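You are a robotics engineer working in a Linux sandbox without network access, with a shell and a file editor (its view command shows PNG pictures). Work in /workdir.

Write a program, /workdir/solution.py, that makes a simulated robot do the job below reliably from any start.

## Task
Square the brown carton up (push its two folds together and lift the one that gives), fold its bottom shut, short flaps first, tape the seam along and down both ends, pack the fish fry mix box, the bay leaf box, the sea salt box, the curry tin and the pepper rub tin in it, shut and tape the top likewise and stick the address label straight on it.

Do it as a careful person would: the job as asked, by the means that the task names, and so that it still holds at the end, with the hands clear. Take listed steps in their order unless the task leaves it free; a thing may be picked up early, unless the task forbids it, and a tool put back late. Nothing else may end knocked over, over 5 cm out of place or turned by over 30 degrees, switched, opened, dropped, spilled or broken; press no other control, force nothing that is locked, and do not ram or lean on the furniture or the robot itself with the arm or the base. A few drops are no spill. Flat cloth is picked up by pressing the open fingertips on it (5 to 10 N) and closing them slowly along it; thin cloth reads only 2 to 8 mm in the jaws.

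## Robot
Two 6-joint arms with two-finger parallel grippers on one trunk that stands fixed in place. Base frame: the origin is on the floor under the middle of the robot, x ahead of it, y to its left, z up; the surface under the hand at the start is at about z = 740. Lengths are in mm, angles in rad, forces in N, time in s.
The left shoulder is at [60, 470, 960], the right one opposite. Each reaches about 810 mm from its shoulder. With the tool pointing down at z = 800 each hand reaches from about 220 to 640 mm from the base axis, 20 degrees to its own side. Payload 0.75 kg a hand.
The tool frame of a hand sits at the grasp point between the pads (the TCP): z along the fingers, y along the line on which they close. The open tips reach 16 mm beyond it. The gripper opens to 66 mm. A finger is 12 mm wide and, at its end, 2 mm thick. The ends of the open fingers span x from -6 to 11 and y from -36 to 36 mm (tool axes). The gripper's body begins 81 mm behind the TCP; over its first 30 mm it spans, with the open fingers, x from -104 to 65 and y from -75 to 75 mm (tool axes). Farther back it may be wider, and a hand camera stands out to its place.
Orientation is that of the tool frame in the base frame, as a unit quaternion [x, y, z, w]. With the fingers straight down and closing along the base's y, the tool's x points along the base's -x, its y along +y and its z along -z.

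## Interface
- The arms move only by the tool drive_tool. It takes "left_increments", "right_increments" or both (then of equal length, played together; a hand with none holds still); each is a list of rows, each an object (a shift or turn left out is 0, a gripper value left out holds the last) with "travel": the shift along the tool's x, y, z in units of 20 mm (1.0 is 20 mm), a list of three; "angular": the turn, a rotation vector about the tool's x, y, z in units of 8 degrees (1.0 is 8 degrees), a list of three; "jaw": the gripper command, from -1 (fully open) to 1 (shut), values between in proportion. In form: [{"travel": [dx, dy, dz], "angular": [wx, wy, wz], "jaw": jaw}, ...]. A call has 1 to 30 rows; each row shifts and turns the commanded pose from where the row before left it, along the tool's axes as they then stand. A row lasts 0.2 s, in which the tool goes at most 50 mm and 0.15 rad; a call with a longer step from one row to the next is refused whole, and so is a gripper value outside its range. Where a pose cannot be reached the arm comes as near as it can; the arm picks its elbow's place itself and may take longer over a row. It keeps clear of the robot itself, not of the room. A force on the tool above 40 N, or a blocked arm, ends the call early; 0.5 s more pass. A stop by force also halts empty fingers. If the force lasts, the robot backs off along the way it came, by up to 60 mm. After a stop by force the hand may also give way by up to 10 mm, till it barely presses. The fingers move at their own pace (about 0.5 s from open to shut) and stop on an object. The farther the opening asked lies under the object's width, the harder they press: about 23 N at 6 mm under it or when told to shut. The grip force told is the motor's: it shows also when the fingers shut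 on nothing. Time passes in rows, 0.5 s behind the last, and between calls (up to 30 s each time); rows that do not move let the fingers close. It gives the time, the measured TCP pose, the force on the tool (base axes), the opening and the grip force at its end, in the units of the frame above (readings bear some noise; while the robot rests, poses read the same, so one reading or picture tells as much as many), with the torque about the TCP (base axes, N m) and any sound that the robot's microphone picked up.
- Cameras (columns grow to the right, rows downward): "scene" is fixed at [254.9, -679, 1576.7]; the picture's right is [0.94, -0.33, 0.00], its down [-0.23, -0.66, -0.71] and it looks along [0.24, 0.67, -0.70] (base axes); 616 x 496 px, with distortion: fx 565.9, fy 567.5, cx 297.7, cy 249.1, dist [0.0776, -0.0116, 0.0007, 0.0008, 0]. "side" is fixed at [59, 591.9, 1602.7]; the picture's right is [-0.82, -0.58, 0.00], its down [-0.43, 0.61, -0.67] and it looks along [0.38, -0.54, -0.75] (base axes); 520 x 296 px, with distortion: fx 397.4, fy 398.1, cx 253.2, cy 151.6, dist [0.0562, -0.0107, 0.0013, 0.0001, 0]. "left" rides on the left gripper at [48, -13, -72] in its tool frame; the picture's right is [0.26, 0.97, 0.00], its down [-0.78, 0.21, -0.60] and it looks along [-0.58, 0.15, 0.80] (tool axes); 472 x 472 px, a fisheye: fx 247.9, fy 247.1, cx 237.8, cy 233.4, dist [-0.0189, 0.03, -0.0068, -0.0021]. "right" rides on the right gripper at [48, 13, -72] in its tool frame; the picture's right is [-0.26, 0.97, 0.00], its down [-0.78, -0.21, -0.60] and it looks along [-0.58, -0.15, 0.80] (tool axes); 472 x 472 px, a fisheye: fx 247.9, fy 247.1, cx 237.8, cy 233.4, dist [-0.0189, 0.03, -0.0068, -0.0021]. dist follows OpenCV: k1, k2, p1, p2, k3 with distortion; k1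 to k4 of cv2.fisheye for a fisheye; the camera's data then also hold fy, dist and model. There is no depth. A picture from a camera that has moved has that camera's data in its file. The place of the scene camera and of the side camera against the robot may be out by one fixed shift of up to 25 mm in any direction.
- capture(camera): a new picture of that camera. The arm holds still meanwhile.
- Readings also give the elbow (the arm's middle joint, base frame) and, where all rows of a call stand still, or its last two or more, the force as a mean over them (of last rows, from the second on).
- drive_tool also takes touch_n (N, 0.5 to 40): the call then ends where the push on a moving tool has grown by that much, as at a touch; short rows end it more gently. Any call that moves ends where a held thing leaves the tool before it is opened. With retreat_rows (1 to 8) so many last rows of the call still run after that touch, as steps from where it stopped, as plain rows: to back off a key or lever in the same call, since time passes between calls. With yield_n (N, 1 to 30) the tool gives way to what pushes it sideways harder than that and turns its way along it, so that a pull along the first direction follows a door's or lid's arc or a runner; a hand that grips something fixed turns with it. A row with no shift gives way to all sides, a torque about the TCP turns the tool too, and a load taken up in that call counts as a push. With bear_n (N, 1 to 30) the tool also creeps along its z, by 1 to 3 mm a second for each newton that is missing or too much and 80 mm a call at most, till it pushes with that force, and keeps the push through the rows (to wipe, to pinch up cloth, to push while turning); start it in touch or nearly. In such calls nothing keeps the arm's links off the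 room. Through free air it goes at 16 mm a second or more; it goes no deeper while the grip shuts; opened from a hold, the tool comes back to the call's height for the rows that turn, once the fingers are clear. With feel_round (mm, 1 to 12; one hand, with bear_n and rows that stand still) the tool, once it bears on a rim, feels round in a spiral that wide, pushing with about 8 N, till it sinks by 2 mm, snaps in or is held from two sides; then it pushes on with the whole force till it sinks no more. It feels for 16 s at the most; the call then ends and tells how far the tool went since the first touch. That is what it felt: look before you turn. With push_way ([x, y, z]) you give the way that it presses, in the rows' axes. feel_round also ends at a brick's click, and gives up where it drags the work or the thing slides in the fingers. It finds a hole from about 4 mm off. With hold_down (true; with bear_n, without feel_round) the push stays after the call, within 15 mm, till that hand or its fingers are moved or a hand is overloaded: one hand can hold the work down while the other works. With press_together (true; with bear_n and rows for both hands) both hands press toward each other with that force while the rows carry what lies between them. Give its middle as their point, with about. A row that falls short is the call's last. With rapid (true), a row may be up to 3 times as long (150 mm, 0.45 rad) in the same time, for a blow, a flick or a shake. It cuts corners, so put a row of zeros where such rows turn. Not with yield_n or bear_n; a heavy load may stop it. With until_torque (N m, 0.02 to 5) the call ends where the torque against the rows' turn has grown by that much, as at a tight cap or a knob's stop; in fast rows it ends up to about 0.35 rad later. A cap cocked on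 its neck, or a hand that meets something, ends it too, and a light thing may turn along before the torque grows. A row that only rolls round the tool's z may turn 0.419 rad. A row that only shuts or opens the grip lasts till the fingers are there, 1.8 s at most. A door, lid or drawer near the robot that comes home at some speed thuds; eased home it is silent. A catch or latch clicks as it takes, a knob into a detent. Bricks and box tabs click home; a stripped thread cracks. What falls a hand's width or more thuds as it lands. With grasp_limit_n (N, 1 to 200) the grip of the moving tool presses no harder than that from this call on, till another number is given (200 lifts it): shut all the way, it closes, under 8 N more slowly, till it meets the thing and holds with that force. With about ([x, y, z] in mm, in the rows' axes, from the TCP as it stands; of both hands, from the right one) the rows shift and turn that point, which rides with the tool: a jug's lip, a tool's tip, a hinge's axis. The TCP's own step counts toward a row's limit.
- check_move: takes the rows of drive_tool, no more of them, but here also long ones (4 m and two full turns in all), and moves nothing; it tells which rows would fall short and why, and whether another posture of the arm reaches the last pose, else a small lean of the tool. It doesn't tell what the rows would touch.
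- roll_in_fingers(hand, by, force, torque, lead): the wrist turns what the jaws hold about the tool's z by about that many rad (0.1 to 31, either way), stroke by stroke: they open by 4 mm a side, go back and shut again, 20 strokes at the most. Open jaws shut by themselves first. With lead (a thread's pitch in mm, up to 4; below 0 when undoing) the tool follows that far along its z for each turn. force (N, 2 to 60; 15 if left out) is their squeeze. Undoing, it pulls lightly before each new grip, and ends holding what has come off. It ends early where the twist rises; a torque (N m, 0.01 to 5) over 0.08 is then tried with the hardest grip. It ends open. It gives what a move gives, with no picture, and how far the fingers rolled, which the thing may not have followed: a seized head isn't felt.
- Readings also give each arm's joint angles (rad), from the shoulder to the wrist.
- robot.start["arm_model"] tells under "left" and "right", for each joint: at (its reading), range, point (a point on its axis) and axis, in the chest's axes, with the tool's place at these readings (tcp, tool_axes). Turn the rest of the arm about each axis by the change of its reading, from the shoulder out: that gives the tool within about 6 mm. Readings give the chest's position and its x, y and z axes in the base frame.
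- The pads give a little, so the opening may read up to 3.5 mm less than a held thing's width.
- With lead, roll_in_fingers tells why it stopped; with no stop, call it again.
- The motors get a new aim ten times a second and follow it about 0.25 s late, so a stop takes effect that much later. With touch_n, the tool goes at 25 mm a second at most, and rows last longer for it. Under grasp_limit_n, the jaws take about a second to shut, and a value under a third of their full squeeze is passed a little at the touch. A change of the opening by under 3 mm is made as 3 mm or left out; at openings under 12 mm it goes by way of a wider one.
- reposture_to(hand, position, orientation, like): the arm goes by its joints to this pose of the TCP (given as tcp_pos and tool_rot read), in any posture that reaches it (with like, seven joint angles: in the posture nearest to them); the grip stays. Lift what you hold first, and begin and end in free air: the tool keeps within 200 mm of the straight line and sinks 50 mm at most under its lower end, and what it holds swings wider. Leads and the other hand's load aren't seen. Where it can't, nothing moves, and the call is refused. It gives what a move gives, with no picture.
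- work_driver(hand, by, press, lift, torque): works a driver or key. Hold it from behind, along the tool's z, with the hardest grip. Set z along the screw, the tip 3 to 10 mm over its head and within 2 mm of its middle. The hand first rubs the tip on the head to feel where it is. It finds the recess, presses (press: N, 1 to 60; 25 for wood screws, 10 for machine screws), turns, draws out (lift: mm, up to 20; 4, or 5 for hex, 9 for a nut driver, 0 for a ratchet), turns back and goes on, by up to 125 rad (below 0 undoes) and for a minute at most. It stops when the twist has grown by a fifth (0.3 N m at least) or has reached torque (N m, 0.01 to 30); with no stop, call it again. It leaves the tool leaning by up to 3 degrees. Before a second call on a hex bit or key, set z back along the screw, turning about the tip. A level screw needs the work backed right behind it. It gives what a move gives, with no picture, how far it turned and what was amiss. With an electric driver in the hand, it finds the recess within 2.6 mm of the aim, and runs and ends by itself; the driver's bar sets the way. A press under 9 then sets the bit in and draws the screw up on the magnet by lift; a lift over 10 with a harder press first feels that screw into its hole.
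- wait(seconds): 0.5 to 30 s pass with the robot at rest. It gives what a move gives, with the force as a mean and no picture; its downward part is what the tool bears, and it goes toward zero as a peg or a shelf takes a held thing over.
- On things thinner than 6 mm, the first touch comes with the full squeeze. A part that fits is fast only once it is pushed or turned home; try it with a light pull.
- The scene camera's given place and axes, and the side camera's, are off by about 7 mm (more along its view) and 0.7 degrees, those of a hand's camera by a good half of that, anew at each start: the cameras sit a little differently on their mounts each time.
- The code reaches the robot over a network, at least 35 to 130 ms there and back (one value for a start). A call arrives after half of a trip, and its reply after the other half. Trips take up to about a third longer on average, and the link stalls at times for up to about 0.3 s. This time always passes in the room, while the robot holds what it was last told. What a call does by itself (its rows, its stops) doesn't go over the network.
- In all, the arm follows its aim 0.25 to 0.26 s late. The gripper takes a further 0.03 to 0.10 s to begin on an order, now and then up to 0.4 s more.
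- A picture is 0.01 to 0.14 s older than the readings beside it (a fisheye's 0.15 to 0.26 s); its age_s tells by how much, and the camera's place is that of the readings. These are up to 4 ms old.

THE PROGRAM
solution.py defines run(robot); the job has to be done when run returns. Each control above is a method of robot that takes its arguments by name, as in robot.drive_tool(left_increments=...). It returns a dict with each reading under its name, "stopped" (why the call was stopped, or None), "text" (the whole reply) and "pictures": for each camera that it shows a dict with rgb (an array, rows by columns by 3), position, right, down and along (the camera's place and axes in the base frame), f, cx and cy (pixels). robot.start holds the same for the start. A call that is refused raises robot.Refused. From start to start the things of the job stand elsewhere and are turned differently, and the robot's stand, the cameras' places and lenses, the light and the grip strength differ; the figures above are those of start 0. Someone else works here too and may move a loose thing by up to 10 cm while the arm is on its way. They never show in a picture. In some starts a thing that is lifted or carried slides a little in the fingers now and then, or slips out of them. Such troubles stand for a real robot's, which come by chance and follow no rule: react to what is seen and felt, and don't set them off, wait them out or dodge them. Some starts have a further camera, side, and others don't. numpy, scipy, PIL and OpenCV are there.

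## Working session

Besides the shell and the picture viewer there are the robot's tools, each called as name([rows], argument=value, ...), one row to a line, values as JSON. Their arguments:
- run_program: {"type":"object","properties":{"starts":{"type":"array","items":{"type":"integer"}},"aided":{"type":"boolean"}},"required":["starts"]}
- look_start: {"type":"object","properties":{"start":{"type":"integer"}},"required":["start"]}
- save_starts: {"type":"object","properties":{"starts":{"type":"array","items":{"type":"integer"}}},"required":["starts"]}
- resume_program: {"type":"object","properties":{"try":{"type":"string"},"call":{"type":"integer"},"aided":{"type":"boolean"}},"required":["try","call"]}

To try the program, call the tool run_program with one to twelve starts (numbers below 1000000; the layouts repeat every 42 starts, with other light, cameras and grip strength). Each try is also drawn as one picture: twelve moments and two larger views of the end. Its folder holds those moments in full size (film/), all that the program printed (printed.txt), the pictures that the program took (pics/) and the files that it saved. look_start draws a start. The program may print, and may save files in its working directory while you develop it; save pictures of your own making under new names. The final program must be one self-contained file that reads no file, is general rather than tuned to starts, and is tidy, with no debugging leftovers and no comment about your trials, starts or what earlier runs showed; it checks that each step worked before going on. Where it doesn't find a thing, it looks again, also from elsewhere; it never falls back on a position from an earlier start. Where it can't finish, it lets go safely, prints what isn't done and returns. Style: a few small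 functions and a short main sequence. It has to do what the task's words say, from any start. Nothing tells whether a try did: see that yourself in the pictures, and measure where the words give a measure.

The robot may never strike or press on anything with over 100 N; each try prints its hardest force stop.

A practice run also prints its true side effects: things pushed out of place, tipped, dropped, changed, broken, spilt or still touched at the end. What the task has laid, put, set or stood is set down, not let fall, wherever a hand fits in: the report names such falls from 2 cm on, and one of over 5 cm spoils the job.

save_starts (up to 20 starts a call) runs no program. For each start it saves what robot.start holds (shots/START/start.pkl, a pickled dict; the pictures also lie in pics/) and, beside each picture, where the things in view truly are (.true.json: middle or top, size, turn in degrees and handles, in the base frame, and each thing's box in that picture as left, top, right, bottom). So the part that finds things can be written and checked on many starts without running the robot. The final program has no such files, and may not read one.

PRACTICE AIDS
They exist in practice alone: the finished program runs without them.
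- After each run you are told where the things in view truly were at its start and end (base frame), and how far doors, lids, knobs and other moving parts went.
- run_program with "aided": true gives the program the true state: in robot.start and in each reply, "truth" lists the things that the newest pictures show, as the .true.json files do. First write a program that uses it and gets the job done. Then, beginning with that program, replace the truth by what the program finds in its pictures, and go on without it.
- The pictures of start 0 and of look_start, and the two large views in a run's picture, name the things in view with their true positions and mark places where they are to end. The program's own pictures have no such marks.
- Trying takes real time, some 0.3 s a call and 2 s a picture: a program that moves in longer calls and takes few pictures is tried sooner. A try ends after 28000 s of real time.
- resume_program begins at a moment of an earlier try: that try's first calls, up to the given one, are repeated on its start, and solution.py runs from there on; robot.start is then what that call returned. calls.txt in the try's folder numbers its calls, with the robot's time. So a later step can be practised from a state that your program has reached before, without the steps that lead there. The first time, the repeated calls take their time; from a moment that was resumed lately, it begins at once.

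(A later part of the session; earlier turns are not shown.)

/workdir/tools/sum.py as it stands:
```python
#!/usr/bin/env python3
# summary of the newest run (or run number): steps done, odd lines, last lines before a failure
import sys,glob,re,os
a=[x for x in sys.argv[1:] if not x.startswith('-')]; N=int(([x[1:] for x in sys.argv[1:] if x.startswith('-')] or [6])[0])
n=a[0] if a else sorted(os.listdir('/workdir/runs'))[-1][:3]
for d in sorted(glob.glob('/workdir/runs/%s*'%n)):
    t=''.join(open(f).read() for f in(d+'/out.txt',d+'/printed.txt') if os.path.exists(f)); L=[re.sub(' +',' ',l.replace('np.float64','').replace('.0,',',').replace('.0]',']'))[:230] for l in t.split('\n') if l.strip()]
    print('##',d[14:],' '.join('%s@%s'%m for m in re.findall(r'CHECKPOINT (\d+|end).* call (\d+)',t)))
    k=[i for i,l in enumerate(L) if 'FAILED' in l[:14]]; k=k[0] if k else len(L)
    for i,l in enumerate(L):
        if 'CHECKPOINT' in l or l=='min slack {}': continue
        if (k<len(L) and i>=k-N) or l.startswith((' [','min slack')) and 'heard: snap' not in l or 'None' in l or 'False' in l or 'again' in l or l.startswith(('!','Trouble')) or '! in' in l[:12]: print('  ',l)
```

run_program(starts=[96,45,155,105,161,145,122,112,89,152,50,74], aided=true)

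```text
start 96: the program did not end by itself; ended at 245 s after 144 calls; force stops 0; side effects: parcel gun was pushed out of place; picture: runs/098_start96/film.png
truly, at the start (base frame, mm): brown carton middle [295.0, 98.0, 742.0], turned -66.0 degrees; fish fry mix box middle [358.0, 442.0, 772.0], turned 98.0 degrees; brown carton inside top [255.0, 79.0, 828.0], turned -66.0 degrees; bay leaf box middle [462.0, 401.0, 767.0], turned 98.0 degrees; sea salt box middle [547.0, 512.0, 769.0], turned 98.0 degrees; curry tin middle [452.0, 506.0, 772.0], turned 95.0 degrees; pepper rub tin middle [557.0, 408.0, 772.0], turned 95.0 degrees; address label middle [603.0, -293.0, 815.0], turned -76.0 degrees; brown carton left wall middle [281.0, 130.0, 749.0], turned to 2.0 degrees (shut 90.0, open 0.0); brown carton front bottom flap middle [210.0, 59.0, 742.0], turned to 0.0 degrees (shut 90.0, open 0.0); brown carton left bottom flap middle [199.0, 93.0, 749.0], turned to 0.0 degrees (shut 90.0, open 0.0); brown carton back wall middle [365.0, -57.0, 752.0], turned to 178.0 degrees (shut 90.0, open 0.0); brown carton front top flap middle [381.0, 136.0, 742.0], turned to 0.0 degrees (shut 90.0, open 0.0); brown carton left top flap middle [363.0, 167.0, 749.0], turned to 0.0 degrees (shut 90.0, open 0.0); brown carton back bottom flap middle [279.0, -96.0, 752.0], turned to 0.0 degrees (shut 90.0, open 0.0); brown carton back top flap middle [451.0, -19.0, 752.0], turned to 0.0 degrees (shut 90.0, open 0.0)
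truly, at the end (base frame, mm): brown carton middle [303.0, -82.0, 876.0], turned -84.0 degrees; fish fry mix box middle [358.0, 442.0, 772.0], turned 98.0 degrees; brown carton inside top [389.0, -73.0, 921.0], turned -84.0 degrees; bay leaf box middle [462.0, 401.0, 767.0], turned 98.0 degrees; sea salt box middle [547.0, 512.0, 769.0], turned 98.0 degrees; curry tin middle [452.0, 506.0, 772.0], turned 95.0 degrees; pepper rub tin middle [557.0, 408.0, 772.0], turned 95.0 degrees; address label middle [603.0, -293.0, 815.0], turned -76.0 degrees; brown carton left wall middle [375.0, 21.0, 876.0], turned to 71.0 degrees (shut 90.0, open 0.0); brown carton left bottom flap middle [373.0, 13.0, 966.0], turned to 10.4 degrees (shut 90.0, open 0.0); brown carton right wall middle [399.0, -222.0, 876.0], turned to 71.0 degrees (shut 90.0, open 0.0); brown carton right bottom flap middle [399.0, -221.0, 966.0], turned to 0.2 degrees (shut 90.0, open 0.0); brown carton left top flap middle [375.0, 21.0, 787.0], turned to -0.4 degrees (shut 90.0, open 0.0); brown carton right top flap middle [399.0, -222.0, 787.0], turned to -1.2 degrees (shut 90.0, open 0.0); brown carton front bottom flap middle [302.0, -82.0, 970.0], turned to -1.3 degrees (shut 90.0, open 0.0); brown carton back wall middle [472.0, -119.0, 876.0], turned to 109.0 degrees (shut 90.0, open 0.0)
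truly, parts that move: brown carton left wall turns from 90 (shut) to 0 (open) degrees: 2 at the start, 2 to 128 on the way, 71 at the end; brown carton front bottom flap turns from 90 (shut) to 0 (open) degrees: 0 at the start, -8.6 to 0.9 on the way, -1.3 at the end; brown carton left bottom flap turns from 90 (shut) to 0 (open) degrees: 0 at the start, -4.8 to 28.3 on the way, 10.4 at the end; brown carton back wall turns from 90 (shut) to 0 (open) degrees: 178 at the start, 52.1 to 178 on the way, 109 at the end; brown carton front top flap turns from 90 (shut) to 0 (open) degrees: 0 at the start, -0.8 to 4.5 on the way, 1.3 at the end; brown carton left top flap turns from 90 (shut) to 0 (open) degrees: 0 at the start, -0.4 to 0 on the way, -0.4 at the end; brown carton back bottom flap turns from 90 (shut) to 0 (open) degrees: 0 at the start, -17.6 to 0 on the way, -4.6 at the end; brown carton back top flap turns from 90 (shut) to 0 (open) degrees: 0 at the start, 0 to 0.8 on the way, 0.8 at the end

start 45: the program did not end by itself; ended at 229 s after 148 calls; force stops 0; side effects: parcel gun was pushed out of place; picture: runs/098_start45/film.png
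truly, at the start (base frame, mm): brown carton middle [299.0, -49.0, 742.0], turned -77.0 degrees; fish fry mix box middle [338.0, 365.0, 772.0], turned 6.0 degrees; brown carton inside top [255.0, -58.0, 828.0], turned -77.0 degrees; bay leaf box middle [292.0, 263.0, 767.0], turned 6.0 degrees; sea salt box middle [400.0, 173.0, 769.0], turned 6.0 degrees; curry tin middle [397.0, 268.0, 772.0], turned 3.0 degrees; pepper rub tin middle [295.0, 168.0, 772.0], turned 3.0 degrees; address label middle [640.0, -507.0, 815.0], turned -81.0 degrees; brown carton back wall middle [336.0, -214.0, 752.0], turned to 178.0 degrees (shut 90.0, open 0.0); brown carton left wall middle [291.0, -14.0, 749.0], turned to 2.0 degrees (shut 90.0, open 0.0); brown carton front top flap middle [390.0, -28.0, 742.0], turned to 0.0 degrees (shut 90.0, open 0.0); brown carton back top flap middle [427.0, -194.0, 752.0], turned to 0.0 degrees (shut 90.0, open 0.0); brown carton left top flap middle [379.0, 5.0, 749.0], turned to 0.0 degrees (shut 90.0, open 0.0); brown carton right wall middle [343.0, -249.0, 745.0], turned to 2.0 degrees (shut 90.0, open 0.0); brown carton front bottom flap middle [207.0, -69.0, 742.0], turned to 0.0 degrees (shut 90.0, open 0.0); brown carton back bottom flap middle [244.0, -235.0, 752.0], turned to 0.0 degrees (shut 90.0, open 0.0)
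truly, at the end (base frame, mm): brown carton middle [299.0, -49.0, 742.0], turned -78.0 degrees; fish fry mix box middle [338.0, 365.0, 772.0], turned 6.0 degrees; brown carton inside top [255.0, -59.0, 829.0], turned -78.0 degrees; bay leaf box middle [292.0, 263.0, 767.0], turned 6.0 degrees; sea salt box middle [400.0, 173.0, 769.0], turned 6.0 degrees; curry tin middle [397.0, 268.0, 772.0], turned 3.0 degrees; pepper rub tin middle [295.0, 168.0, 772.0], turned 3.0 degrees; address label middle [640.0, -507.0, 815.0], turned -81.0 degrees; brown carton right bottom flap middle [255.0, -268.0, 745.0], turned to -0.0 degrees (shut 90.0, open 0.0); brown carton left wall middle [291.0, -15.0, 749.0], turned to 2.0 degrees (shut 90.0, open 0.0); brown carton back bottom flap middle [244.0, -235.0, 752.0], turned to 0.1 degrees (shut 90.0, open 0.0); brown carton left bottom flap middle [204.0, -34.0, 748.0], turned to 0.3 degrees (shut 90.0, open 0.0); brown carton right wall middle [343.0, -249.0, 745.0], turned to 2.0 degrees (shut 90.0, open 0.0); brown carton back wall middle [336.0, -215.0, 752.0], turned to 178.0 degrees (shut 90.0, open 0.0); brown carton front bottom flap middle [207.0, -69.0, 742.0], turned to -0.0 degrees (shut 90.0, open 0.0); brown carton left top flap middle [379.0, 5.0, 749.0], turned to 0.0 degrees (shut 90.0, open 0.0)
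truly, parts that move: brown carton back wall turns from 90 (shut) to 0 (open) degrees: 178 at the start, 170.9 to 178 on the way, 178 at the end; brown carton left wall turns from 90 (shut) to 0 (open) degrees: 2 at the start, 2 to 9.1 on the way, 2 at the end; brown carton front top flap turns from 90 (shut) to 0 (open) degrees: 0 at the start, 0 to 0.1 on the way, 0.1 at the end; brown carton back top flap turns from 90 (shut) to 0 (open) degrees: 0 at the start, 0 to 0.1 on the way, 0.1 at the end; brown carton left top flap turns from 90 (shut) to 0 (open) degrees: 0 at the start, 0 to 0 on the way, 0 at the end; brown carton right wall turns from 90 (shut) to 0 (open) degrees: 2 at the start, 2 to 9.1 on the way, 2 at the end; brown carton front bottom flap turns from 90 (shut) to 0 (open) degrees: 0 at the start, -0.7 to 0 on the way, -0 at the end; brown carton back bottom flap turns from 90 (shut) to 0 (open) degrees: 0 at the start, 0 to 0.1 on the way, 0.1 at the end

start 155: the simulator could not run this start; take another

start 105: the program did not end by itself; ended at 189 s after 123 calls; force stops 0; side effects: parcel gun was pushed out of place; parcel gun is still touched; picture: runs/098_start105/film.png
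truly, at the start (base frame, mm): brown carton middle [371.0, -119.0, 742.0], turned -105.0 degrees; fish fry mix box middle [335.0, 260.0, 772.0], turned 79.0 degrees; brown carton inside top [328.0, -108.0, 828.0], turned -105.0 degrees; bay leaf box middle [420.0, 187.0, 767.0], turned 79.0 degrees; sea salt box middle [537.0, 264.0, 769.0], turned 79.0 degrees; curry tin middle [445.0, 289.0, 772.0], turned 76.0 degrees; pepper rub tin middle [511.0, 162.0, 772.0], turned 76.0 degrees; address label middle [575.0, -504.0, 815.0], turned -94.0 degrees; seasoning board middle [427.0, 237.0, 746.0], turned 76.0 degrees; brown carton back wall middle [327.0, -283.0, 752.0], turned to 178.0 degrees (shut 90.0, open 0.0); brown carton left wall middle [380.0, -85.0, 749.0], turned to 2.0 degrees (shut 90.0, open 0.0); brown carton back top flap middle [418.0, -308.0, 752.0], turned to 0.0 degrees (shut 90.0, open 0.0); brown carton front top flap middle [462.0, -143.0, 742.0], turned to 0.0 degrees (shut 90.0, open 0.0); brown carton left top flap middle [467.0, -108.0, 749.0], turned to 0.0 degrees (shut 90.0, open 0.0); brown carton right wall middle [318.0, -317.0, 745.0], turned to 2.0 degrees (shut 90.0, open 0.0); brown carton back bottom flap middle [237.0, -259.0, 752.0], turned to 0.0 degrees (shut 90.0, open 0.0)
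truly, at the end (base frame, mm): brown carton middle [371.0, -119.0, 742.0], turned -105.0 degrees; fish fry mix box middle [335.0, 260.0, 772.0], turned 79.0 degrees; brown carton inside top [328.0, -108.0, 828.0], turned -105.0 degrees; bay leaf box middle [420.0, 187.0, 767.0], turned 79.0 degrees; sea salt box middle [537.0, 264.0, 769.0], turned 79.0 degrees; curry tin middle [445.0, 289.0, 772.0], turned 76.0 degrees; pepper rub tin middle [511.0, 162.0, 772.0], turned 76.0 degrees; address label middle [575.0, -504.0, 815.0], turned -94.0 degrees; brown carton left wall middle [380.0, -85.0, 749.0], turned to 2.0 degrees (shut 90.0, open 0.0); brown carton right wall middle [318.0, -317.0, 745.0], turned to 2.0 degrees (shut 90.0, open 0.0); brown carton left bottom flap middle [294.0, -62.0, 749.0], turned to 0.0 degrees (shut 90.0, open 0.0); brown carton back wall middle [327.0, -283.0, 752.0], turned to 178.0 degrees (shut 90.0, open 0.0); brown carton left top flap middle [467.0, -108.0, 749.0], turned to 0.0 degrees (shut 90.0, open 0.0); brown carton right bottom flap middle [231.0, -294.0, 745.0], turned to -0.0 degrees (shut 90.0, open 0.0); brown carton right top flap middle [405.0, -340.0, 745.0], turned to -0.0 degrees (shut 90.0, open 0.0); brown carton front bottom flap middle [281.0, -95.0, 742.0], turned to 0.0 degrees (shut 90.0, open 0.0)
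truly, parts that move: brown carton back wall turns from 90 (shut) to 0 (open) degrees: 178 at the start, 178 to 178 on the way, 178 at the end; brown carton left wall turns from 90 (shut) to 0 (open) degrees: 2 at the start, 2 to 2 on the way, 2 at the end; brown carton back top flap turns from 90 (shut) to 0 (open) degrees: 0 at the start, 0 to 0 on the way, 0 at the end; brown carton front top flap turns from 90 (shut) to 0 (open) degrees: 0 at the start, 0 to 0 on the way, 0 at the end; brown carton left top flap turns from 90 (shut) to 0 (open) degrees: 0 at the start, 0 to 0 on the way, 0 at the end; brown carton right wall turns from 90 (shut) to 0 (open) degrees: 2 at the start, 2 to 2 on the way, 2 at the end; brown carton back bottom flap turns from 90 (shut) to 0 (open) degrees: 0 at the start, 0 to 0 on the way, 0 at the end; brown carton right bottom flap turns from 90 (shut) to 0 (open) degrees: -0 at the start, -0 to -0 on the way, -0 at the end

start 161: the simulator could not run this start; take another

start 145: the program ran to its end; ended at 1489 s after 709 calls; force stops 0; side effects: none; picture: runs/098_start145/film.png
truly, at the start (base frame, mm): brown carton middle [343.0, 149.0, 742.0], turned -67.0 degrees; fish fry mix box middle [622.0, 418.0, 772.0], turned -88.0 degrees; brown carton inside top [302.0, 131.0, 828.0], turned -67.0 degrees; bay leaf box middle [523.0, 469.0, 767.0], turned -88.0 degrees; sea salt box middle [426.0, 368.0, 769.0], turned -88.0 degrees; curry tin middle [521.0, 364.0, 772.0], turned -91.0 degrees; pepper rub tin middle [428.0, 473.0, 772.0], turned -91.0 degrees; address label middle [651.0, -309.0, 815.0], turned -94.0 degrees; brown carton back bottom flap middle [324.0, -44.0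, 752.0], turned to 0.0 degrees (shut 90.0, open 0.0); brown carton back wall middle [411.0, -7.0, 752.0], turned to 178.0 degrees (shut 90.0, open 0.0); brown carton back top flap middle [497.0, 30.0, 752.0], turned to 0.0 degrees (shut 90.0, open 0.0); brown carton front bottom flap middle [257.0, 112.0, 742.0], turned to 0.0 degrees (shut 90.0, open 0.0); brown carton left bottom flap middle [247.0, 146.0, 749.0], turned to 0.0 degrees (shut 90.0, open 0.0); brown carton left wall middle [330.0, 181.0, 749.0], turned to 2.0 degrees (shut 90.0, open 0.0); brown carton front top flap middle [430.0, 186.0, 742.0], turned to 0.0 degrees (shut 90.0, open 0.0); brown carton left top flap middle [412.0, 217.0, 749.0], turned to 0.0 degrees (shut 90.0, open 0.0)
truly, at the end (base frame, mm): brown carton middle [460.0, 7.0, 792.0], turned -40.0 degrees; fish fry mix box middle [427.0, -114.0, 767.0], turned -40.0 degrees; brown carton inside top [404.0, -59.0, 748.0], turned -40.0 degrees; bay leaf box middle [386.0, 12.0, 762.0], turned 141.0 degrees; sea salt box middle [334.0, -37.0, 765.0], turned -38.0 degrees; curry tin middle [496.0, -76.0, 767.0], turned -49.0 degrees; pepper rub tin middle [441.0, -28.0, 763.0], turned -12.0 degrees; address label middle [644.0, -313.0, 815.0], turned -94.0 degrees; brown carton left top flap middle [343.0, -9.0, 839.0], turned to 89.9 degrees (shut 90.0, open 0.0); brown carton front top flap middle [432.0, -26.0, 843.0], turned to 90.2 degrees (shut 90.0, open 0.0); brown carton left wall middle [310.0, 19.0, 792.0], turned to 90.3 degrees (shut 90.0, open 0.0); brown carton back top flap middle [375.0, -92.0, 843.0], turned to 90.1 degrees (shut 90.0, open 0.0); brown carton right top flap middle [464.0, -109.0, 839.0], turned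 to 89.9 degrees (shut 90.0, open 0.0); brown carton back wall middle [348.0, -125.0, 792.0], turned to 89.7 degrees (shut 90.0, open 0.0); red tape gun middle [427.0, -271.0, 769.0], turned 11.0 degrees; brown carton left bottom flap middle [343.0, -9.0, 745.0], turned to 89.7 degrees (shut 90.0, open 0.0)
truly, parts that move: brown carton back bottom flap turns from 90 (shut) to 0 (open) degrees: 0 at the start, 0 to 90.3 on the way, 90 at the end; brown carton back wall turns from 90 (shut) to 0 (open) degrees: 178 at the start, 45 to 178 on the way, 89.7 at the end; brown carton back top flap turns from 90 (shut) to 0 (open) degrees: 0 at the start, -0.3 to 90.3 on the way, 90.1 at the end; brown carton front bottom flap turns from 90 (shut) to 0 (open) degrees: 0 at the start, 0 to 90.3 on the way, 90 at the end; brown carton left bottom flap turns from 90 (shut) to 0 (open) degrees: 0 at the start, -5 to 90 on the way, 89.7 at the end; brown carton left wall turns from 90 (shut) to 0 (open) degrees: 2 at the start, 2 to 135 on the way, 90.3 at the end; brown carton front top flap turns from 90 (shut) to 0 (open) degrees: 0 at the start, -4.9 to 90.3 on the way, 90.2 at the end; brown carton left top flap turns from 90 (shut) to 0 (open) degrees: 0 at the start, -0.4 to 90 on the way, 89.9 at the end

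start 122: the program ran to its end; ended at 759 s after 313 calls; force stops 0; side effects: none; picture: runs/098_start122/film.png
truly, at the start (base frame, mm): brown carton middle [345.0, 5.0, 742.0], turned -90.0 degrees; fish fry mix box middle [421.0, 430.0, 772.0], turned -20.0 degrees; brown carton inside top [300.0, 5.0, 828.0], turned -90.0 degrees; bay leaf box middle [335.0, 358.0, 767.0], turned -20.0 degrees; sea salt box middle [392.0, 230.0, 769.0], turned -20.0 degrees; curry tin middle [431.0, 317.0, 772.0], turned -23.0 degrees; pepper rub tin middle [296.0, 272.0, 772.0], turned -23.0 degrees; address label middle [589.0, -380.0, 815.0], turned -90.0 degrees; seasoning board middle [383.0, 343.0, 746.0], turned -23.0 degrees; brown carton left bottom flap middle [255.0, 40.0, 749.0], turned to 0.0 degrees (shut 90.0, open 0.0); brown carton front bottom flap middle [251.0, 5.0, 742.0], turned to 0.0 degrees (shut 90.0, open 0.0); brown carton left wall middle [345.0, 40.0, 749.0], turned to 2.0 degrees (shut 90.0, open 0.0); brown carton back bottom flap middle [251.0, -165.0, 752.0], turned to 0.0 degrees (shut 90.0, open 0.0); brown carton back wall middle [345.0, -165.0, 752.0], turned to 178.0 degrees (shut 90.0, open 0.0); brown carton left top flap middle [435.0, 40.0, 749.0], turned to 0.0 degrees (shut 90.0, open 0.0); brown carton front top flap middle [439.0, 5.0, 742.0], turned to 0.0 degrees (shut 90.0, open 0.0)
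truly, at the end (base frame, mm): brown carton middle [324.0, -143.0, 876.0], turned -44.0 degrees; fish fry mix box middle [421.0, 430.0, 772.0], turned -20.0 degrees; brown carton inside top [384.0, -80.0, 921.0], turned -44.0 degrees; bay leaf box middle [335.0, 358.0, 767.0], turned -20.0 degrees; sea salt box middle [392.0, 230.0, 769.0], turned -20.0 degrees; curry tin middle [431.0, 317.0, 772.0], turned -23.0 degrees; pepper rub tin middle [296.0, 272.0, 772.0], turned -23.0 degrees; address label middle [589.0, -380.0, 815.0], turned -90.0 degrees; red tape gun middle [378.0, -472.0, 769.0], turned -27.0 degrees; brown carton left bottom flap middle [328.0, -26.0, 923.0], turned to 89.7 degrees (shut 90.0, open 0.0); brown carton front bottom flap middle [354.0, -112.0, 927.0], turned to 90.0 degrees (shut 90.0, open 0.0); brown carton back bottom flap middle [415.0, -49.0, 927.0], turned to 90.0 degrees (shut 90.0, open 0.0); brown carton left wall middle [297.0, 4.0, 876.0], turned to 89.7 degrees (shut 90.0, open 0.0); brown carton back wall middle [445.0, -18.0, 876.0], turned to 90.3 degrees (shut 90.0, open 0.0); brown carton left top flap middle [296.0, 5.0, 787.0], turned to -1.0 degrees (shut 90.0, open 0.0); brown carton right wall middle [473.0, -165.0, 876.0], turned to 89.7 degrees (shut 90.0, open 0.0)
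truly, parts that move: brown carton left bottom flap turns from 90 (shut) to 0 (open) degrees: 0 at the start, 0 to 90 on the way, 89.7 at the end; brown carton front bottom flap turns from 90 (shut) to 0 (open) degrees: 0 at the start, 0 to 90.3 on the way, 90 at the end; brown carton left wall turns from 90 (shut) to 0 (open) degrees: 2 at the start, 2 to 134.3 on the way, 89.7 at the end; brown carton back bottom flap turns from 90 (shut) to 0 (open) degrees: 0 at the start, 0 to 90.3 on the way, 90 at the end; brown carton back wall turns from 90 (shut) to 0 (open) degrees: 178 at the start, 45.7 to 178 on the way, 90.3 at the end; brown carton left top flap turns from 90 (shut) to 0 (open) degrees: 0 at the start, -1.4 to 0 on the way, -1 at the end; brown carton front top flap turns from 90 (shut) to 0 (open) degrees: 0 at the start, -5.4 to 1 on the way, -4.9 at the end; brown carton right wall turns from 90 (shut) to 0 (open) degrees: 2 at the start, 2 to 92.3 on the way, 89.7 at the end

start 112: the program did not end by itself; ended at 290 s after 149 calls; force stops 0; side effects: parcel gun was pushed out of place; picture: runs/098_start112/film.png
truly, at the start (base frame, mm): fish fry mix box middle [527.0, 393.0, 772.0], turned 79.0 degrees; brown carton inside top [436.0, 45.0, 828.0], turned -98.0 degrees; bay leaf box middle [612.0, 320.0, 767.0], turned 79.0 degrees; sea salt box middle [729.0, 397.0, 769.0], turned 79.0 degrees; curry tin middle [637.0, 422.0, 772.0], turned 76.0 degrees; pepper rub tin middle [704.0, 295.0, 772.0], turned 76.0 degrees; address label middle [697.0, -360.0, 815.0], turned -81.0 degrees; brown carton back bottom flap middle [362.0, -116.0, 752.0], turned to 0.0 degrees (shut 90.0, open 0.0); brown carton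 right bottom flap middle [361.0, -151.0, 745.0], turned to -0.0 degrees (shut 90.0, open 0.0); brown carton front bottom flap middle [387.0, 52.0, 742.0], turned to 0.0 degrees (shut 90.0, open 0.0); brown carton back wall middle [455.0, -129.0, 752.0], turned to 178.0 degrees (shut 90.0, open 0.0); brown carton left bottom flap middle [396.0, 87.0, 749.0], turned to 0.0 degrees (shut 90.0, open 0.0); brown carton right wall middle [450.0, -164.0, 745.0], turned to 2.0 degrees (shut 90.0, open 0.0); brown carton left wall middle [485.0, 73.0, 749.0], turned to 2.0 degrees (shut 90.0, open 0.0); brown carton back top flap middle [548.0, -143.0, 752.0], turned to 0.0 degrees (shut 90.0, open 0.0); brown carton right top flap middle [539.0, -177.0, 745.0], turned to -0.0 degrees (shut 90.0, open 0.0)
truly, at the end (base frame, mm): brown carton middle [333.0, -115.0, 876.0], turned -84.0 degrees; fish fry mix box middle [527.0, 393.0, 772.0], turned 79.0 degrees; brown carton inside top [420.0, -107.0, 921.0], turned -84.0 degrees; bay leaf box middle [612.0, 320.0, 767.0], turned 79.0 degrees; sea salt box middle [729.0, 397.0, 769.0], turned 79.0 degrees; curry tin middle [637.0, 422.0, 772.0], turned 76.0 degrees; pepper rub tin middle [704.0, 295.0, 772.0], turned 76.0 degrees; address label middle [697.0, -360.0, 815.0], turned -81.0 degrees; brown carton right bottom flap middle [431.0, -225.0, 966.0], turned to -0.0 degrees (shut 90.0, open 0.0); brown carton left bottom flap middle [407.0, 17.0, 966.0], turned to 1.4 degrees (shut 90.0, open 0.0); brown carton right wall middle [432.0, -225.0, 876.0], turned to 92.2 degrees (shut 90.0, open 0.0); brown carton left wall middle [407.0, 18.0, 876.0], turned to 92.2 degrees (shut 90.0, open 0.0); brown carton front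 bottom flap middle [333.0, -116.0, 970.0], turned to -0.3 degrees (shut 90.0, open 0.0); brown carton back bottom flap middle [505.0, -91.0, 970.0], turned to 0.0 degrees (shut 90.0, open 0.0); brown carton right top flap middle [431.0, -225.0, 787.0], turned to -0.0 degrees (shut 90.0, open 0.0); brown carton left top flap middle [407.0, 18.0, 787.0], turned to -0.0 degrees (shut 90.0, open 0.0)
truly, parts that move: brown carton back bottom flap turns from 90 (shut) to 0 (open) degrees: 0 at the start, 0 to 0 on the way, 0 at the end; brown carton right bottom flap turns from 90 (shut) to 0 (open) degrees: -0 at the start, -0 to -0 on the way, -0 at the end; brown carton front bottom flap turns from 90 (shut) to 0 (open) degrees: 0 at the start, -0.3 to 0.1 on the way, -0.3 at the end; brown carton back wall turns from 90 (shut) to 0 (open) degrees: 178 at the start, 45 to 178 on the way, 87.8 at the end; brown carton left bottom flap turns from 90 (shut) to 0 (open) degrees: 0 at the start, -3.1 to 2 on the way, 1.4 at the end; brown carton right wall turns from 90 (shut) to 0 (open) degrees: 2 at the start, 2 to 92.2 on the way, 92.2 at the end; brown carton left wall turns from 90 (shut) to 0 (open) degrees: 2 at the start, 2 to 135 on the way, 92.2 at the end; brown carton back top flap turns from 90 (shut) to 0 (open) degrees: 0 at the start, 0 to 0.1 on the way, 0.1 at the end

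start 89: the simulator could not run this start; take another

start 152: the program ran to its end; ended at 1162 s after 513 calls; force stops 1, the hardest at 40 N; side effects: none; picture: runs/098_start152/film.png
truly, at the start (base frame, mm): fish fry mix box middle [435.0, 438.0, 772.0], turned -6.0 degrees; brown carton inside top [439.0, 24.0, 828.0], turned -118.0 degrees; bay leaf box middle [369.0, 347.0, 767.0], turned -6.0 degrees; sea salt box middle [455.0, 237.0, 769.0], turned -6.0 degrees; curry tin middle [472.0, 330.0, 772.0], turned -9.0 degrees; pepper rub tin middle [351.0, 254.0, 772.0], turned -9.0 degrees; address label middle [690.0, -449.0, 815.0], turned -96.0 degrees; brown carton back bottom flap middle [315.0, -103.0, 752.0], turned to 0.0 degrees (shut 90.0, open 0.0); brown carton right bottom flap middle [302.0, -136.0, 745.0], turned to -0.0 degrees (shut 90.0, open 0.0); seasoning board middle [419.0, 344.0, 746.0], turned -9.0 degrees; brown carton back wall middle [398.0, -147.0, 752.0], turned to 178.0 degrees (shut 90.0, open 0.0); brown carton right wall middle [381.0, -178.0, 745.0], turned to 2.0 degrees (shut 90.0, open 0.0); brown carton front bottom flap middle [396.0, 47.0, 742.0], turned to 0.0 degrees (shut 90.0, open 0.0); brown carton left bottom flap middle [416.0, 76.0, 749.0], turned to 0.0 degrees (shut 90.0, open 0.0); brown carton back top flap middle [481.0, -192.0, 752.0], turned to 0.0 degrees (shut 90.0, open 0.0); brown carton left wall middle [495.0, 33.0, 749.0], turned to 2.0 degrees (shut 90.0, open 0.0)
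truly, at the end (base frame, mm): brown carton middle [450.0, -19.0, 792.0], turned -76.0 degrees; fish fry mix box middle [435.0, 438.0, 772.0], turned -6.0 degrees; brown carton inside top [366.0, -39.0, 748.0], turned -76.0 degrees; bay leaf box middle [369.0, 347.0, 767.0], turned -6.0 degrees; sea salt box middle [455.0, 237.0, 769.0], turned -6.0 degrees; curry tin middle [472.0, 330.0, 772.0], turned -9.0 degrees; pepper rub tin middle [420.0, -96.0, 767.0], turned -126.0 degrees; address label middle [690.0, -449.0, 815.0], turned -96.0 degrees; brown carton right top flap middle [394.0, -158.0, 882.0], turned to 0.0 degrees (shut 90.0, open 0.0); brown carton back top flap middle [281.0, -59.0, 886.0], turned to 0.6 degrees (shut 90.0, open 0.0); brown carton right wall middle [394.0, -158.0, 792.0], turned to 90.0 degrees (shut 90.0, open 0.0); brown carton front top flap middle [450.0, -19.0, 886.0], turned to 0.0 degrees (shut 90.0, open 0.0); brown carton back wall middle [281.0, -59.0, 792.0], turned to 90.0 degrees (shut 90.0, open 0.0); seasoning board middle [419.0, 344.0, 746.0], turned -9.0 degrees; brown carton right bottom flap middle [384.0, -116.0, 745.0], turned to 89.8 degrees (shut 90.0, open 0.0); brown carton left top flap middle [337.0, 79.0, 882.0], turned to -0.0 degrees (shut 90.0, open 0.0)
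truly, parts that move: brown carton back bottom flap turns from 90 (shut) to 0 (open) degrees: 0 at the start, -0.6 to 90.3 on the way, 90 at the end; brown carton right bottom flap turns from 90 (shut) to 0 (open) degrees: -0 at the start, -0 to 90.1 on the way, 89.8 at the end; brown carton back wall turns from 90 (shut) to 0 (open) degrees: 178 at the start, 46 to 178 on the way, 90 at the end; brown carton right wall turns from 90 (shut) to 0 (open) degrees: 2 at the start, 2 to 134 on the way, 90 at the end; brown carton front bottom flap turns from 90 (shut) to 0 (open) degrees: 0 at the start, -0.3 to 90.3 on the way, 90 at the end; brown carton left bottom flap turns from 90 (shut) to 0 (open) degrees: 0 at the start, 0 to 90 on the way, 89.8 at the end; brown carton back top flap turns from 90 (shut) to 0 (open) degrees: 0 at the start, 0 to 0.6 on the way, 0.6 at the end; brown carton left wall turns from 90 (shut) to 0 (open) degrees: 2 at the start, 2 to 134 on the way, 90 at the end

start 50: the program did not end by itself; ended at 354 s after 161 calls; force stops 0; side effects: none; picture: runs/098_start50/film.png
truly, at the start (base frame, mm): brown carton middle [474.0, -59.0, 742.0], turned -99.0 degrees; fish fry mix box middle [380.0, 268.0, 772.0], turned 127.0 degrees; brown carton inside top [430.0, -52.0, 828.0], turned -99.0 degrees; bay leaf box middle [491.0, 282.0, 767.0], turned 127.0 degrees; sea salt box middle [512.0, 421.0, 769.0], turned 127.0 degrees; curry tin middle [432.0, 369.0, 772.0], turned 124.0 degrees; pepper rub tin middle [571.0, 334.0, 772.0], turned 124.0 degrees; address label middle [736.0, -445.0, 815.0], turned -82.0 degrees; seasoning board middle [459.0, 321.0, 746.0], turned 124.0 degrees; brown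 carton left bottom flap middle [391.0, -10.0, 749.0], turned to 0.0 degrees (shut 90.0, open 0.0); brown carton front bottom flap middle [381.0, -44.0, 742.0], turned to 0.0 degrees (shut 90.0, open 0.0); brown carton back bottom flap middle [355.0, -212.0, 752.0], turned to 0.0 degrees (shut 90.0, open 0.0); brown carton left wall middle [479.0, -24.0, 749.0], turned to 2.0 degrees (shut 90.0, open 0.0); brown carton back wall middle [448.0, -227.0, 752.0], turned to 178.0 degrees (shut 90.0, open 0.0); brown carton left top flap middle [568.0, -38.0, 749.0], turned to 0.0 degrees (shut 90.0, open 0.0); brown carton front top flap middle [567.0, -73.0, 742.0], turned to 0.0 degrees (shut 90.0, open 0.0)
truly, at the end (base frame, mm): brown carton middle [474.0, -59.0, 742.0], turned -99.0 degrees; fish fry mix box middle [380.0, 268.0, 772.0], turned 127.0 degrees; brown carton inside top [430.0, -52.0, 828.0], turned -99.0 degrees; bay leaf box middle [491.0, 282.0, 767.0], turned 127.0 degrees; sea salt box middle [512.0, 421.0, 769.0], turned 127.0 degrees; curry tin middle [432.0, 369.0, 772.0], turned 124.0 degrees; pepper rub tin middle [571.0, 334.0, 772.0], turned 124.0 degrees; address label middle [736.0, -445.0, 815.0], turned -82.0 degrees; brown carton left wall middle [479.0, -24.0, 749.0], turned to 2.0 degrees (shut 90.0, open 0.0); brown carton back wall middle [448.0, -227.0, 752.0], turned to 178.0 degrees (shut 90.0, open 0.0); brown carton left bottom flap middle [391.0, -10.0, 749.0], turned to 0.0 degrees (shut 90.0, open 0.0); brown carton right bottom flap middle [354.0, -248.0, 745.0], turned to -0.0 degrees (shut 90.0, open 0.0); brown carton left top flap middle [568.0, -38.0, 749.0], turned to 0.0 degrees (shut 90.0, open 0.0); brown carton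 front bottom flap middle [381.0, -44.0, 742.0], turned to 0.0 degrees (shut 90.0, open 0.0); brown carton back bottom flap middle [355.0, -212.0, 752.0], turned to 0.0 degrees (shut 90.0, open 0.0); brown carton back top flap middle [541.0, -241.0, 752.0], turned to 0.0 degrees (shut 90.0, open 0.0)
truly, parts that move: brown carton left bottom flap turns from 90 (shut) to 0 (open) degrees: 0 at the start, 0 to 0 on the way, 0 at the end; brown carton front bottom flap turns from 90 (shut) to 0 (open) degrees: 0 at the start, 0 to 0 on the way, 0 at the end; brown carton back bottom flap turns from 90 (shut) to 0 (open) degrees: 0 at the start, 0 to 0 on the way, 0 at the end; brown carton left wall turns from 90 (shut) to 0 (open) degrees: 2 at the start, 2 to 2 on the way, 2 at the end; brown carton back wall turns from 90 (shut) to 0 (open) degrees: 178 at the start, 178 to 178 on the way, 178 at the end; brown carton left top flap turns from 90 (shut) to 0 (open) degrees: 0 at the start, 0 to 0 on the way, 0 at the end; brown carton front top flap turns from 90 (shut) to 0 (open) degrees: 0 at the start, 0 to 0 on the way, 0 at the end; brown carton back top flap turns from 90 (shut) to 0 (open) degrees: 0 at the start, 0 to 0 on the way, 0 at the end

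start 74: the program ran to its end; ended at 1405 s after 664 calls; force stops 0; side effects: none; picture: runs/098_start74/film.png
truly, at the start (base frame, mm): brown carton middle [395.0, -45.0, 742.0], turned -90.0 degrees; fish fry mix box middle [458.0, 175.0, 772.0], turned 180.0 degrees; brown carton inside top [350.0, -45.0, 828.0], turned -90.0 degrees; bay leaf box middle [514.0, 272.0, 767.0], turned 180.0 degrees; sea salt box middle [417.0, 373.0, 769.0], turned 180.0 degrees; curry tin middle [409.0, 278.0, 772.0], turned 177.0 degrees; pepper rub tin middle [522.0, 367.0, 772.0], turned 177.0 degrees; address label middle [639.0, -430.0, 815.0], turned -90.0 degrees; seasoning board middle [464.0, 270.0, 746.0], turned 177.0 degrees; brown carton front bottom flap middle [301.0, -45.0, 742.0], turned to 0.0 degrees (shut 90.0, open 0.0); brown carton left bottom flap middle [305.0, -10.0, 749.0], turned to 0.0 degrees (shut 90.0, open 0.0); brown carton left wall middle [395.0, -10.0, 749.0], turned to 2.0 degrees (shut 90.0, open 0.0); brown carton back bottom flap middle [301.0, -215.0, 752.0], turned to 0.0 degrees (shut 90.0, open 0.0); brown carton back wall middle [395.0, -215.0, 752.0], turned to 178.0 degrees (shut 90.0, open 0.0); brown carton left top flap middle [485.0, -10.0, 749.0], turned to 0.0 degrees (shut 90.0, open 0.0); brown carton front top flap middle [489.0, -45.0, 742.0], turned to 0.0 degrees (shut 90.0, open 0.0)
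truly, at the end (base frame, mm): brown carton middle [456.0, -21.0, 792.0], turned -40.0 degrees; fish fry mix box middle [410.0, -135.0, 767.0], turned -42.0 degrees; brown carton inside top [400.0, -87.0, 748.0], turned -40.0 degrees; bay leaf box middle [369.0, -7.0, 762.0], turned -37.0 degrees; sea salt box middle [330.0, -67.0, 765.0], turned 142.0 degrees; curry tin middle [441.0, -53.0, 763.0], turned 54.0 degrees; pepper rub tin middle [478.0, -98.0, 767.0], turned -158.0 degrees; address label middle [370.0, -118.0, 845.0], turned 53.0 degrees; brown carton left top flap middle [341.0, -37.0, 839.0], turned to 89.9 degrees (shut 90.0, open 0.0); brown carton back top flap middle [373.0, -122.0, 843.0], turned to 90.1 degrees (shut 90.0, open 0.0); brown carton front top flap middle [428.0, -54.0, 843.0], turned to 90.2 degrees (shut 90.0, open 0.0); brown carton left wall middle [308.0, -9.0, 792.0], turned to 89.4 degrees (shut 90.0, open 0.0); brown carton right top flap middle [461.0, -139.0, 839.0], turned to 89.9 degrees (shut 90.0, open 0.0); brown carton back wall middle [345.0, -155.0, 792.0], turned to 90.6 degrees (shut 90.0, open 0.0); brown carton right wall middle [494.0, -167.0, 792.0], turned to 89.4 degrees (shut 90.0, open 0.0); brown carton left bottom flap middle [341.0, -37.0, 745.0], turned to 89.7 degrees (shut 90.0, open 0.0)
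truly, parts that move: brown carton front bottom flap turns from 90 (shut) to 0 (open) degrees: 0 at the start, 0 to 90.3 on the way, 90 at the end; brown carton left bottom flap turns from 90 (shut) to 0 (open) degrees: 0 at the start, 0 to 90 on the way, 89.7 at the end; brown carton left wall turns from 90 (shut) to 0 (open) degrees: 2 at the start, 2 to 134.2 on the way, 89.4 at the end; brown carton back bottom flap turns from 90 (shut) to 0 (open) degrees: 0 at the start, 0 to 90.3 on the way, 90 at the end; brown carton back wall turns from 90 (shut) to 0 (open) degrees: 178 at the start, 45.8 to 178 on the way, 90.6 at the end; brown carton left top flap turns from 90 (shut) to 0 (open) degrees: 0 at the start, 0 to 90 on the way, 89.9 at the end; brown carton front top flap turns from 90 (shut) to 0 (open) degrees: 0 at the start, -4.3 to 90.3 on the way, 90.2 at the end; brown carton right bottom flap turns from 90 (shut) to 0 (open) degrees: -0 at the start, -0 to 90 on the way, 89.7 at the end
```

```bash
cd /workdir; free -m; cat /sys/fs/cgroup/memory.max /sys/fs/cgroup/memory.peak /sys/fs/cgroup/memory.events 2>/dev/null; df -h . | tail -1; for s in 96 45 105 112 50 155; do echo "## $s"; ls -la --time-style=full-iso runs/098_start$s 2>/dev/null | awk '{print $5,$7,$9}' | tr '\n' ';'; echo; tail -n 3 runs/098_start$s/printed.txt 2>/dev/null| cut -c1-300; tail -n 2 runs/098_start$s/calls.txt | cut -c1-200; done
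```

```text
               total        used        free      shared  buff/cache   available
Mem:            3984         364        3330          13         519        3620
Swap:              0           0           0
/dev/vda        252G  3.9G   78G   5% /
## 96
  ;4096 16:03:41.851469256 .;4096 15:49:37.111507193 ..;2856 00:00:00.000000000 calls.txt;4096 16:03:41.835469257 film;1225505 00:00:00.000000000 film.png;0 15:45:26.627518442 out.txt;4096 16:00:06.471478929 pics;0 15:45:26.082944430 printed.txt;83015 15:45:25.760641144 solution.py;7655 15:47:44.503512250 state_45.pkl;8162 15:50:25.198307948 state_99.pkl;
143 244.8 s capture
144 245.2 s capture
## 45
  ;4096 15:59:46.279479836 .;4096 15:49:37.111507193 ..;2946 00:00:00.000000000 calls.txt;4096 15:59:44.899479898 film;1410541 00:00:00.000000000 film.png;0 15:45:40.759517807 out.txt;4096 15:59:24.623480808 pics;0 15:45:40.280992716 printed.txt;83015 15:45:39.952480831 solution.py;7142 15:47:53.496202002 state_44.pkl;
147 229.1 s capture
148 229.4 s capture
## 105
  ;4096 15:58:46.447482523 .;4096 15:49:37.111507193 ..;2344 00:00:00.000000000 calls.txt;4096 15:58:46.415482524 film;1284137 00:00:00.000000000 film.png;0 15:45:39.167517878 out.txt;4096 15:51:01.033064200 pics;0 15:45:38.619826085 printed.txt;83015 15:45:38.273215843 solution.py;7106 15:49:42.356535039 state_90.pkl;
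122 184.7 s capture
123 189.0 s drive_tool
## 112
  ;4096 16:09:55.255452487 .;4096 15:49:37.111507193 ..;2952 00:00:00.000000000 calls.txt;4096 16:09:55.079452495 film;1297028 00:00:00.000000000 film.png;0 15:47:44.203512263 out.txt;4096 16:05:10.975465254 pics;0 15:47:43.495512295 printed.txt;83015 15:47:43.141680073 solution.py;7747 16:04:42.074208718 state_141.pkl;7097 15:49:47.035248797 state_46.pkl;
148 289.5 s capture
149 289.9 s capture
## 50
  ;4096 16:14:50.215439241 .;4096 15:49:37.111507193 ..;3156 00:00:00.000000000 calls.txt;4096 16:14:50.187439242 film;1377798 00:00:00.000000000 film.png;0 15:49:34.943507290 out.txt;4096 16:11:17.127448810 pics;0 15:49:34.504139477 printed.txt;83015 15:49:34.175923169 solution.py;7309 16:04:34.717214981 state_106.pkl;
160 354.0 s capture
161 354.3 s capture
## 155
  ;4096 16:18:40.927428880 .;4096 15:49:37.111507193 ..;16384 16:19:01.743427945 .link;0 15:49:06.071508587 out.txt;4096 16:19:01.739427945 pics;0 15:49:05.503905422 printed.txt;83015 15:49:05.147820025 solution.py;8048 16:09:49.867615454 state_109.pkl;8048 16:10:56.902932466 state_130.pkl;8110 16:18:40.931428880 state_229.pkl;7392 15:51:03.175503328 state_45.pkl;8048 16:04:36.953621839 state_99.pkl;tail: cannot open 'runs/098_start155/calls.txt' for reading: No such file or directory
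```

```bash
cd /workdir && (dmesg 2>/dev/null | grep -i -E "oom|killed" | tail -5); ps aux --sort=-rss | head -4 | cut -c1-150; python3 tools/sum.py 098 | cut -c1-220
```

```text
USER       PID %CPU %MEM    VSZ   RSS TTY      STAT START   TIME COMMAND
root         1  0.4  0.3  67672 14904 ?        S<Ll 06:48   2:35 /process_api --firecracker-init --addr 0.0.0.0:2024 --max-ws-buffer-size 32768 --bloc
agent    24466  0.0  0.1   7112  4232 ?        R    16:49   0:00 ps aux --sort=-rss
## 098_start105 
## 098_start112 
## 098_start122 0@45 1@98 2@108 3@129 end@313
    [208] right hand out of reach, approached as far as the arm can: row 22 (row 22: the arm would meet the robot's body; short by 5.0 mm and 0.052 rad)
   Trouble in taping the bottom: a pose is out of reach
   208 ! in tape>lay_gun C [349.5, -172.2, 876] -42.0 90 BBF=90 FBF=90 LBF=90 LTF=-1 LW=90 RBF=90
    [214] right hand out of reach, approached as far as the arm can: row 1 (row 1: the arm would meet the robot's body; short by 14.0 mm and 0.0 rad)
    [235] right hand out of reach, approached as far as the arm can: row 5 (row 5: the arm would meet the robot's body; short by 4.0 mm and 0.0 rad)
   Trouble in taping the bottom: a pose is out of reach
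   235 ! in tape>take_gun>grasp_gun>close_in C [352.5, -169.2, 876] -42.0 90 BBF=90 FBF=90 LBF=90 LTF=-1 LW=90 RBF=90
    [240] right hand out of reach, approached as far as the arm can: row 1 (row 1: the arm would meet the robot's body; short by 5.0 mm and 0.0 rad)
    [273] right hand out of reach, approached as far as the arm can: row 1 (row 1: the arm would meet the robot's body; short by 6.0 mm and 0.0 rad)
   Trouble in taping the bottom: a pose is out of reach
   273 ! in tape>take_gun>grasp_gun>close_in>settle C [350.5, -190.2, 876] -37.0 90 BBF=90 FBF=90 LBF=90 LTF=-1 LW=90 RBF=90
    [278] right hand out of reach, approached as far as the arm can: row 2 (row 2: the arm would meet the robot's body; short by 19.0 mm and 0.0 rad)
    [279] right hand out of reach, approached as far as the arm can: row 1 (row 1: the arm would meet the robot's body; short by 8.0 mm and 0.035 rad)
   Trouble in taping the bottom: a pose is out of reach
   279 ! in tape>place_gun>find>looks>views_from>views_from>swing C [336.5, -168.2, 876] -41.0 90 BBF=90 FBF=90 LBF=90 LW=90 RBF=90
    [284] right hand out of reach, approached as far as the arm can: row 1 (row 1: the arm would meet the robot's body; short by 20.0 mm and 0.0 rad)
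    flaps (90, 90, 90, 90) 0.7
   307 tape gun (383 -476 -28)->(382 -475 -28) q[1.17, 1.07, 1.14]
    [308] right hand out of reach, approached as far as the arm can: row 5 (row 5: the arm would meet the robot's body; short by 4.0 mm and 0.0 rad)
   Trouble in taping the bottom: a pose is out of reach
   308 ! in tape>take_gun>grasp_gun>close_in C [341.5, -163.2, 876] -41.0 90 BBF=90 FBF=90 LBF=90 LTF=-1 LW=90 RBF=90
    [313] right hand out of reach, approached as far as the arm can: row 1 (row 1: the arm would meet the robot's body; short by 11.0 mm and 0.0 rad)
   313 FAILED C [328.5, -142.2, 876] -44.0 90 BBF=90 FBF=90 LBF=90 LTF=-1 LW=90 RBF=90
    line 1699, in experiment
    line 1675, in steps
   <run_path>.Failed: taping the bottom
   min slack {'views_fromL': (-0, 30)}
## 098_start145 0@45 1@97 2@107 3@137 4@245 5@257 6@306 7@337 8@371 9@402 10@433 11@443 12@463 13@567 14@631 15@649 end@709
    [118] STOPPED stopped in row 13 (right hand): the held thing left the tool; the commanded
    [584] STOPPED stopped in row 5 (right hand): the held thing left the tool; the commanded 
   Trouble in sticking the label on: stopped in row 5 (right hand): the held thing left the tool; the commanded pose is now the measured one
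   584 ! in stick_label>peel_label C [458.8, -20, 792] -40.0 90 BBF=90 BTF=90 FTF=90 LTF=90 RTF=90
   624 address label (375 -118 49)->False q[0.21, 0.28, 0.38]
   627 address label (375 -118 49)->False q[0.21, 0.29, 0.25]
   Trouble in checking the label: the label is not straight on the box
   656 ! in check_label C [452.8, 5, 792] -40.0 90 BTF=90 FTF=90 LBF=90 LTF=90 LW=90 RTF=90
   Trouble in checking the label: the label is not straight on the box
   668 ! in check_label C [452.8, 5, 792] -40.0 90 BTF=90 FTF=90 LTF=90 LW=90 RTF=90
   Trouble in checking the label: the label is not straight on the box
   680 ! in check_label C [452.8, 5, 792] -40.0 90 BTF=90 FTF=90 LBF=90 LTF=90 LW=90 RTF=90
   Trouble in checking the label: the label is not straight on the box
   692 ! in check_label C [452.8, 5, 792] -40.0 90 BTF=90 FTF=90 LTF=90 LW=90 RTF=90
   700 address label (592 -272 73)->(609 -337 84) q[0.69, 0.77, 0.67] err [-28 -22 -2]
   704 box (403 -85 139)->(398 -63 140) q[0.83, 0.82, 0.86] err [ 2 -2 0] C [452.8, 5, 792] -40.0 90 BTF=90 FTF=90 LTF=90 LW=90 RTF=90
   Trouble in checking the label: the label is not straight on the box
   704 ! in check_label C [452.8, 5, 792] -40.0 90 BTF=90 FTF=90 LTF=90 LW=90 RTF=90
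   709 FAILED C [452.8, 5, 792] -40.0 90 BTF=90 FTF=90 LBF=90 LTF=90 LW=90 RTF=90
    line 1699, in experiment
    line 1675, in steps
   <run_path>.Failed: checking the label
   min slack {'views_fromL': (0.11, 93), 'stand_upL': (0.07, 92), 'set_inL': (0.13, 400), 'lower_inL': (0.11, 392)}
## 098_start152 0@44 1@163 2@173 3@255 4@360 5@383 6@429 end@513
   Trouble in squaring the carton up: the carton has not opened
   89 ! in square_up>crack_open C [484.6, 15.9, 742] -118.0 0 LW=2
   Trouble in squaring the carton up: the carton has not opened
   122 ! in square_up>crack_open C [488.6, 23.9, 742] -118.0 0 LW=2
   Trouble in folding the long bottom flaps: the flaps are not down
   201 ! in fold>check_flaps C [335.6, -109.1, 876] -82.0 90 BBF=45 FBF=52 LBF=88 LW=89 RBF=88
    [218] STOPPED stopped in row 8 (right hand): the force on the tool passed its limit at 40
   Trouble in folding the long bottom flaps: stopped in row 8 (right hand): the force on the tool passed its limit at 40 N (the readings are from after the stop); the commanded pose is now the measured one
   218 ! in fold>fold_flaps>go C [343.6, -120.1, 876] -87.0 90 BBF=47 FBF=90 LBF=90 LW=92 RBF=90
   Trouble in packing item 2: the curry tin is not where it was seen
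   436 ! in pack_next>pick>close_in>seen_near C [450.6, -16.1, 792] -76.0 90 RBF=90
   Trouble in packing item 2: the curry tin is not where it was seen
   454 ! in pack_next>pick>close_in>seen_near C [450.6, -16.1, 792] -76.0 90 RBF=90
   Trouble in packing item 2: the curry tin is not where it was seen
   472 ! in pack_next>pick>close_in>seen_near C [450.6, -16.1, 792] -76.0 90 RBF=90
   Trouble in packing item 2: the curry tin is not where it was seen
   490 ! in pack_next>pick>close_in>seen_near C [450.6, -16.1, 792] -76.0 90 RBF=90
   499 box (367 -31 104)->(367 -31 104) q[0.57, 0.57, 0.57] err [1 5 0] C [450.6, -16.1, 792] -76.0 90 LW=90 RBF=90
    packed [('pepp', [-73, -38, -26], -50, 0)]
   508 curry tin (390 443 0)->(469 333 0) q[0.48, 0.26, 1.13] err [-3 0 0]
   Trouble in packing item 2: the curry tin is not where it was seen
   508 ! in pack_next>pick>close_in>seen_near C [450.6, -16.1, 792] -76.0 90 RBF=90
   513 FAILED C [450.6, -16.1, 792] -76.0 90 RBF=90
    line 1699, in experiment
    line 1675, in steps
   <run_path>.Failed: packing item 2
   min slack {'views_fromR': (0.11, 194), 'back_offR': (0.12, 222), 'stand_upL': (0.12, 158), 'fold_flapsR': (0.14, 184)}
## 098_start155 
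## 098_start161 
## 098_start45 
## 098_start50 
## 098_start74 0@44 1@100 2@110 3@138 4@254 5@266 6@315 7@343 8@375 9@431 10@462 11@472 12@492 13@600 14@635 15@656 16@664 end@664
    [392] STOPPED stopped in row 7 (left hand): the held thing left the tool; the commanded p
   Trouble in packing item 4: stopped in row 7 (left hand): the held thing left the tool; the commanded pose is now the measured one
   392 ! in pack_next>pick C [451.2, -20, 792] -77.0 90 FBF=90 LBF=90 LTF=2 LW=89
   min slack {'views_fromR': (0.13, 131), 'fold_flapsR': (0.12, 121), 'back_offL': (0.02, 394)}
## 098_start89 
## 098_start96 
```

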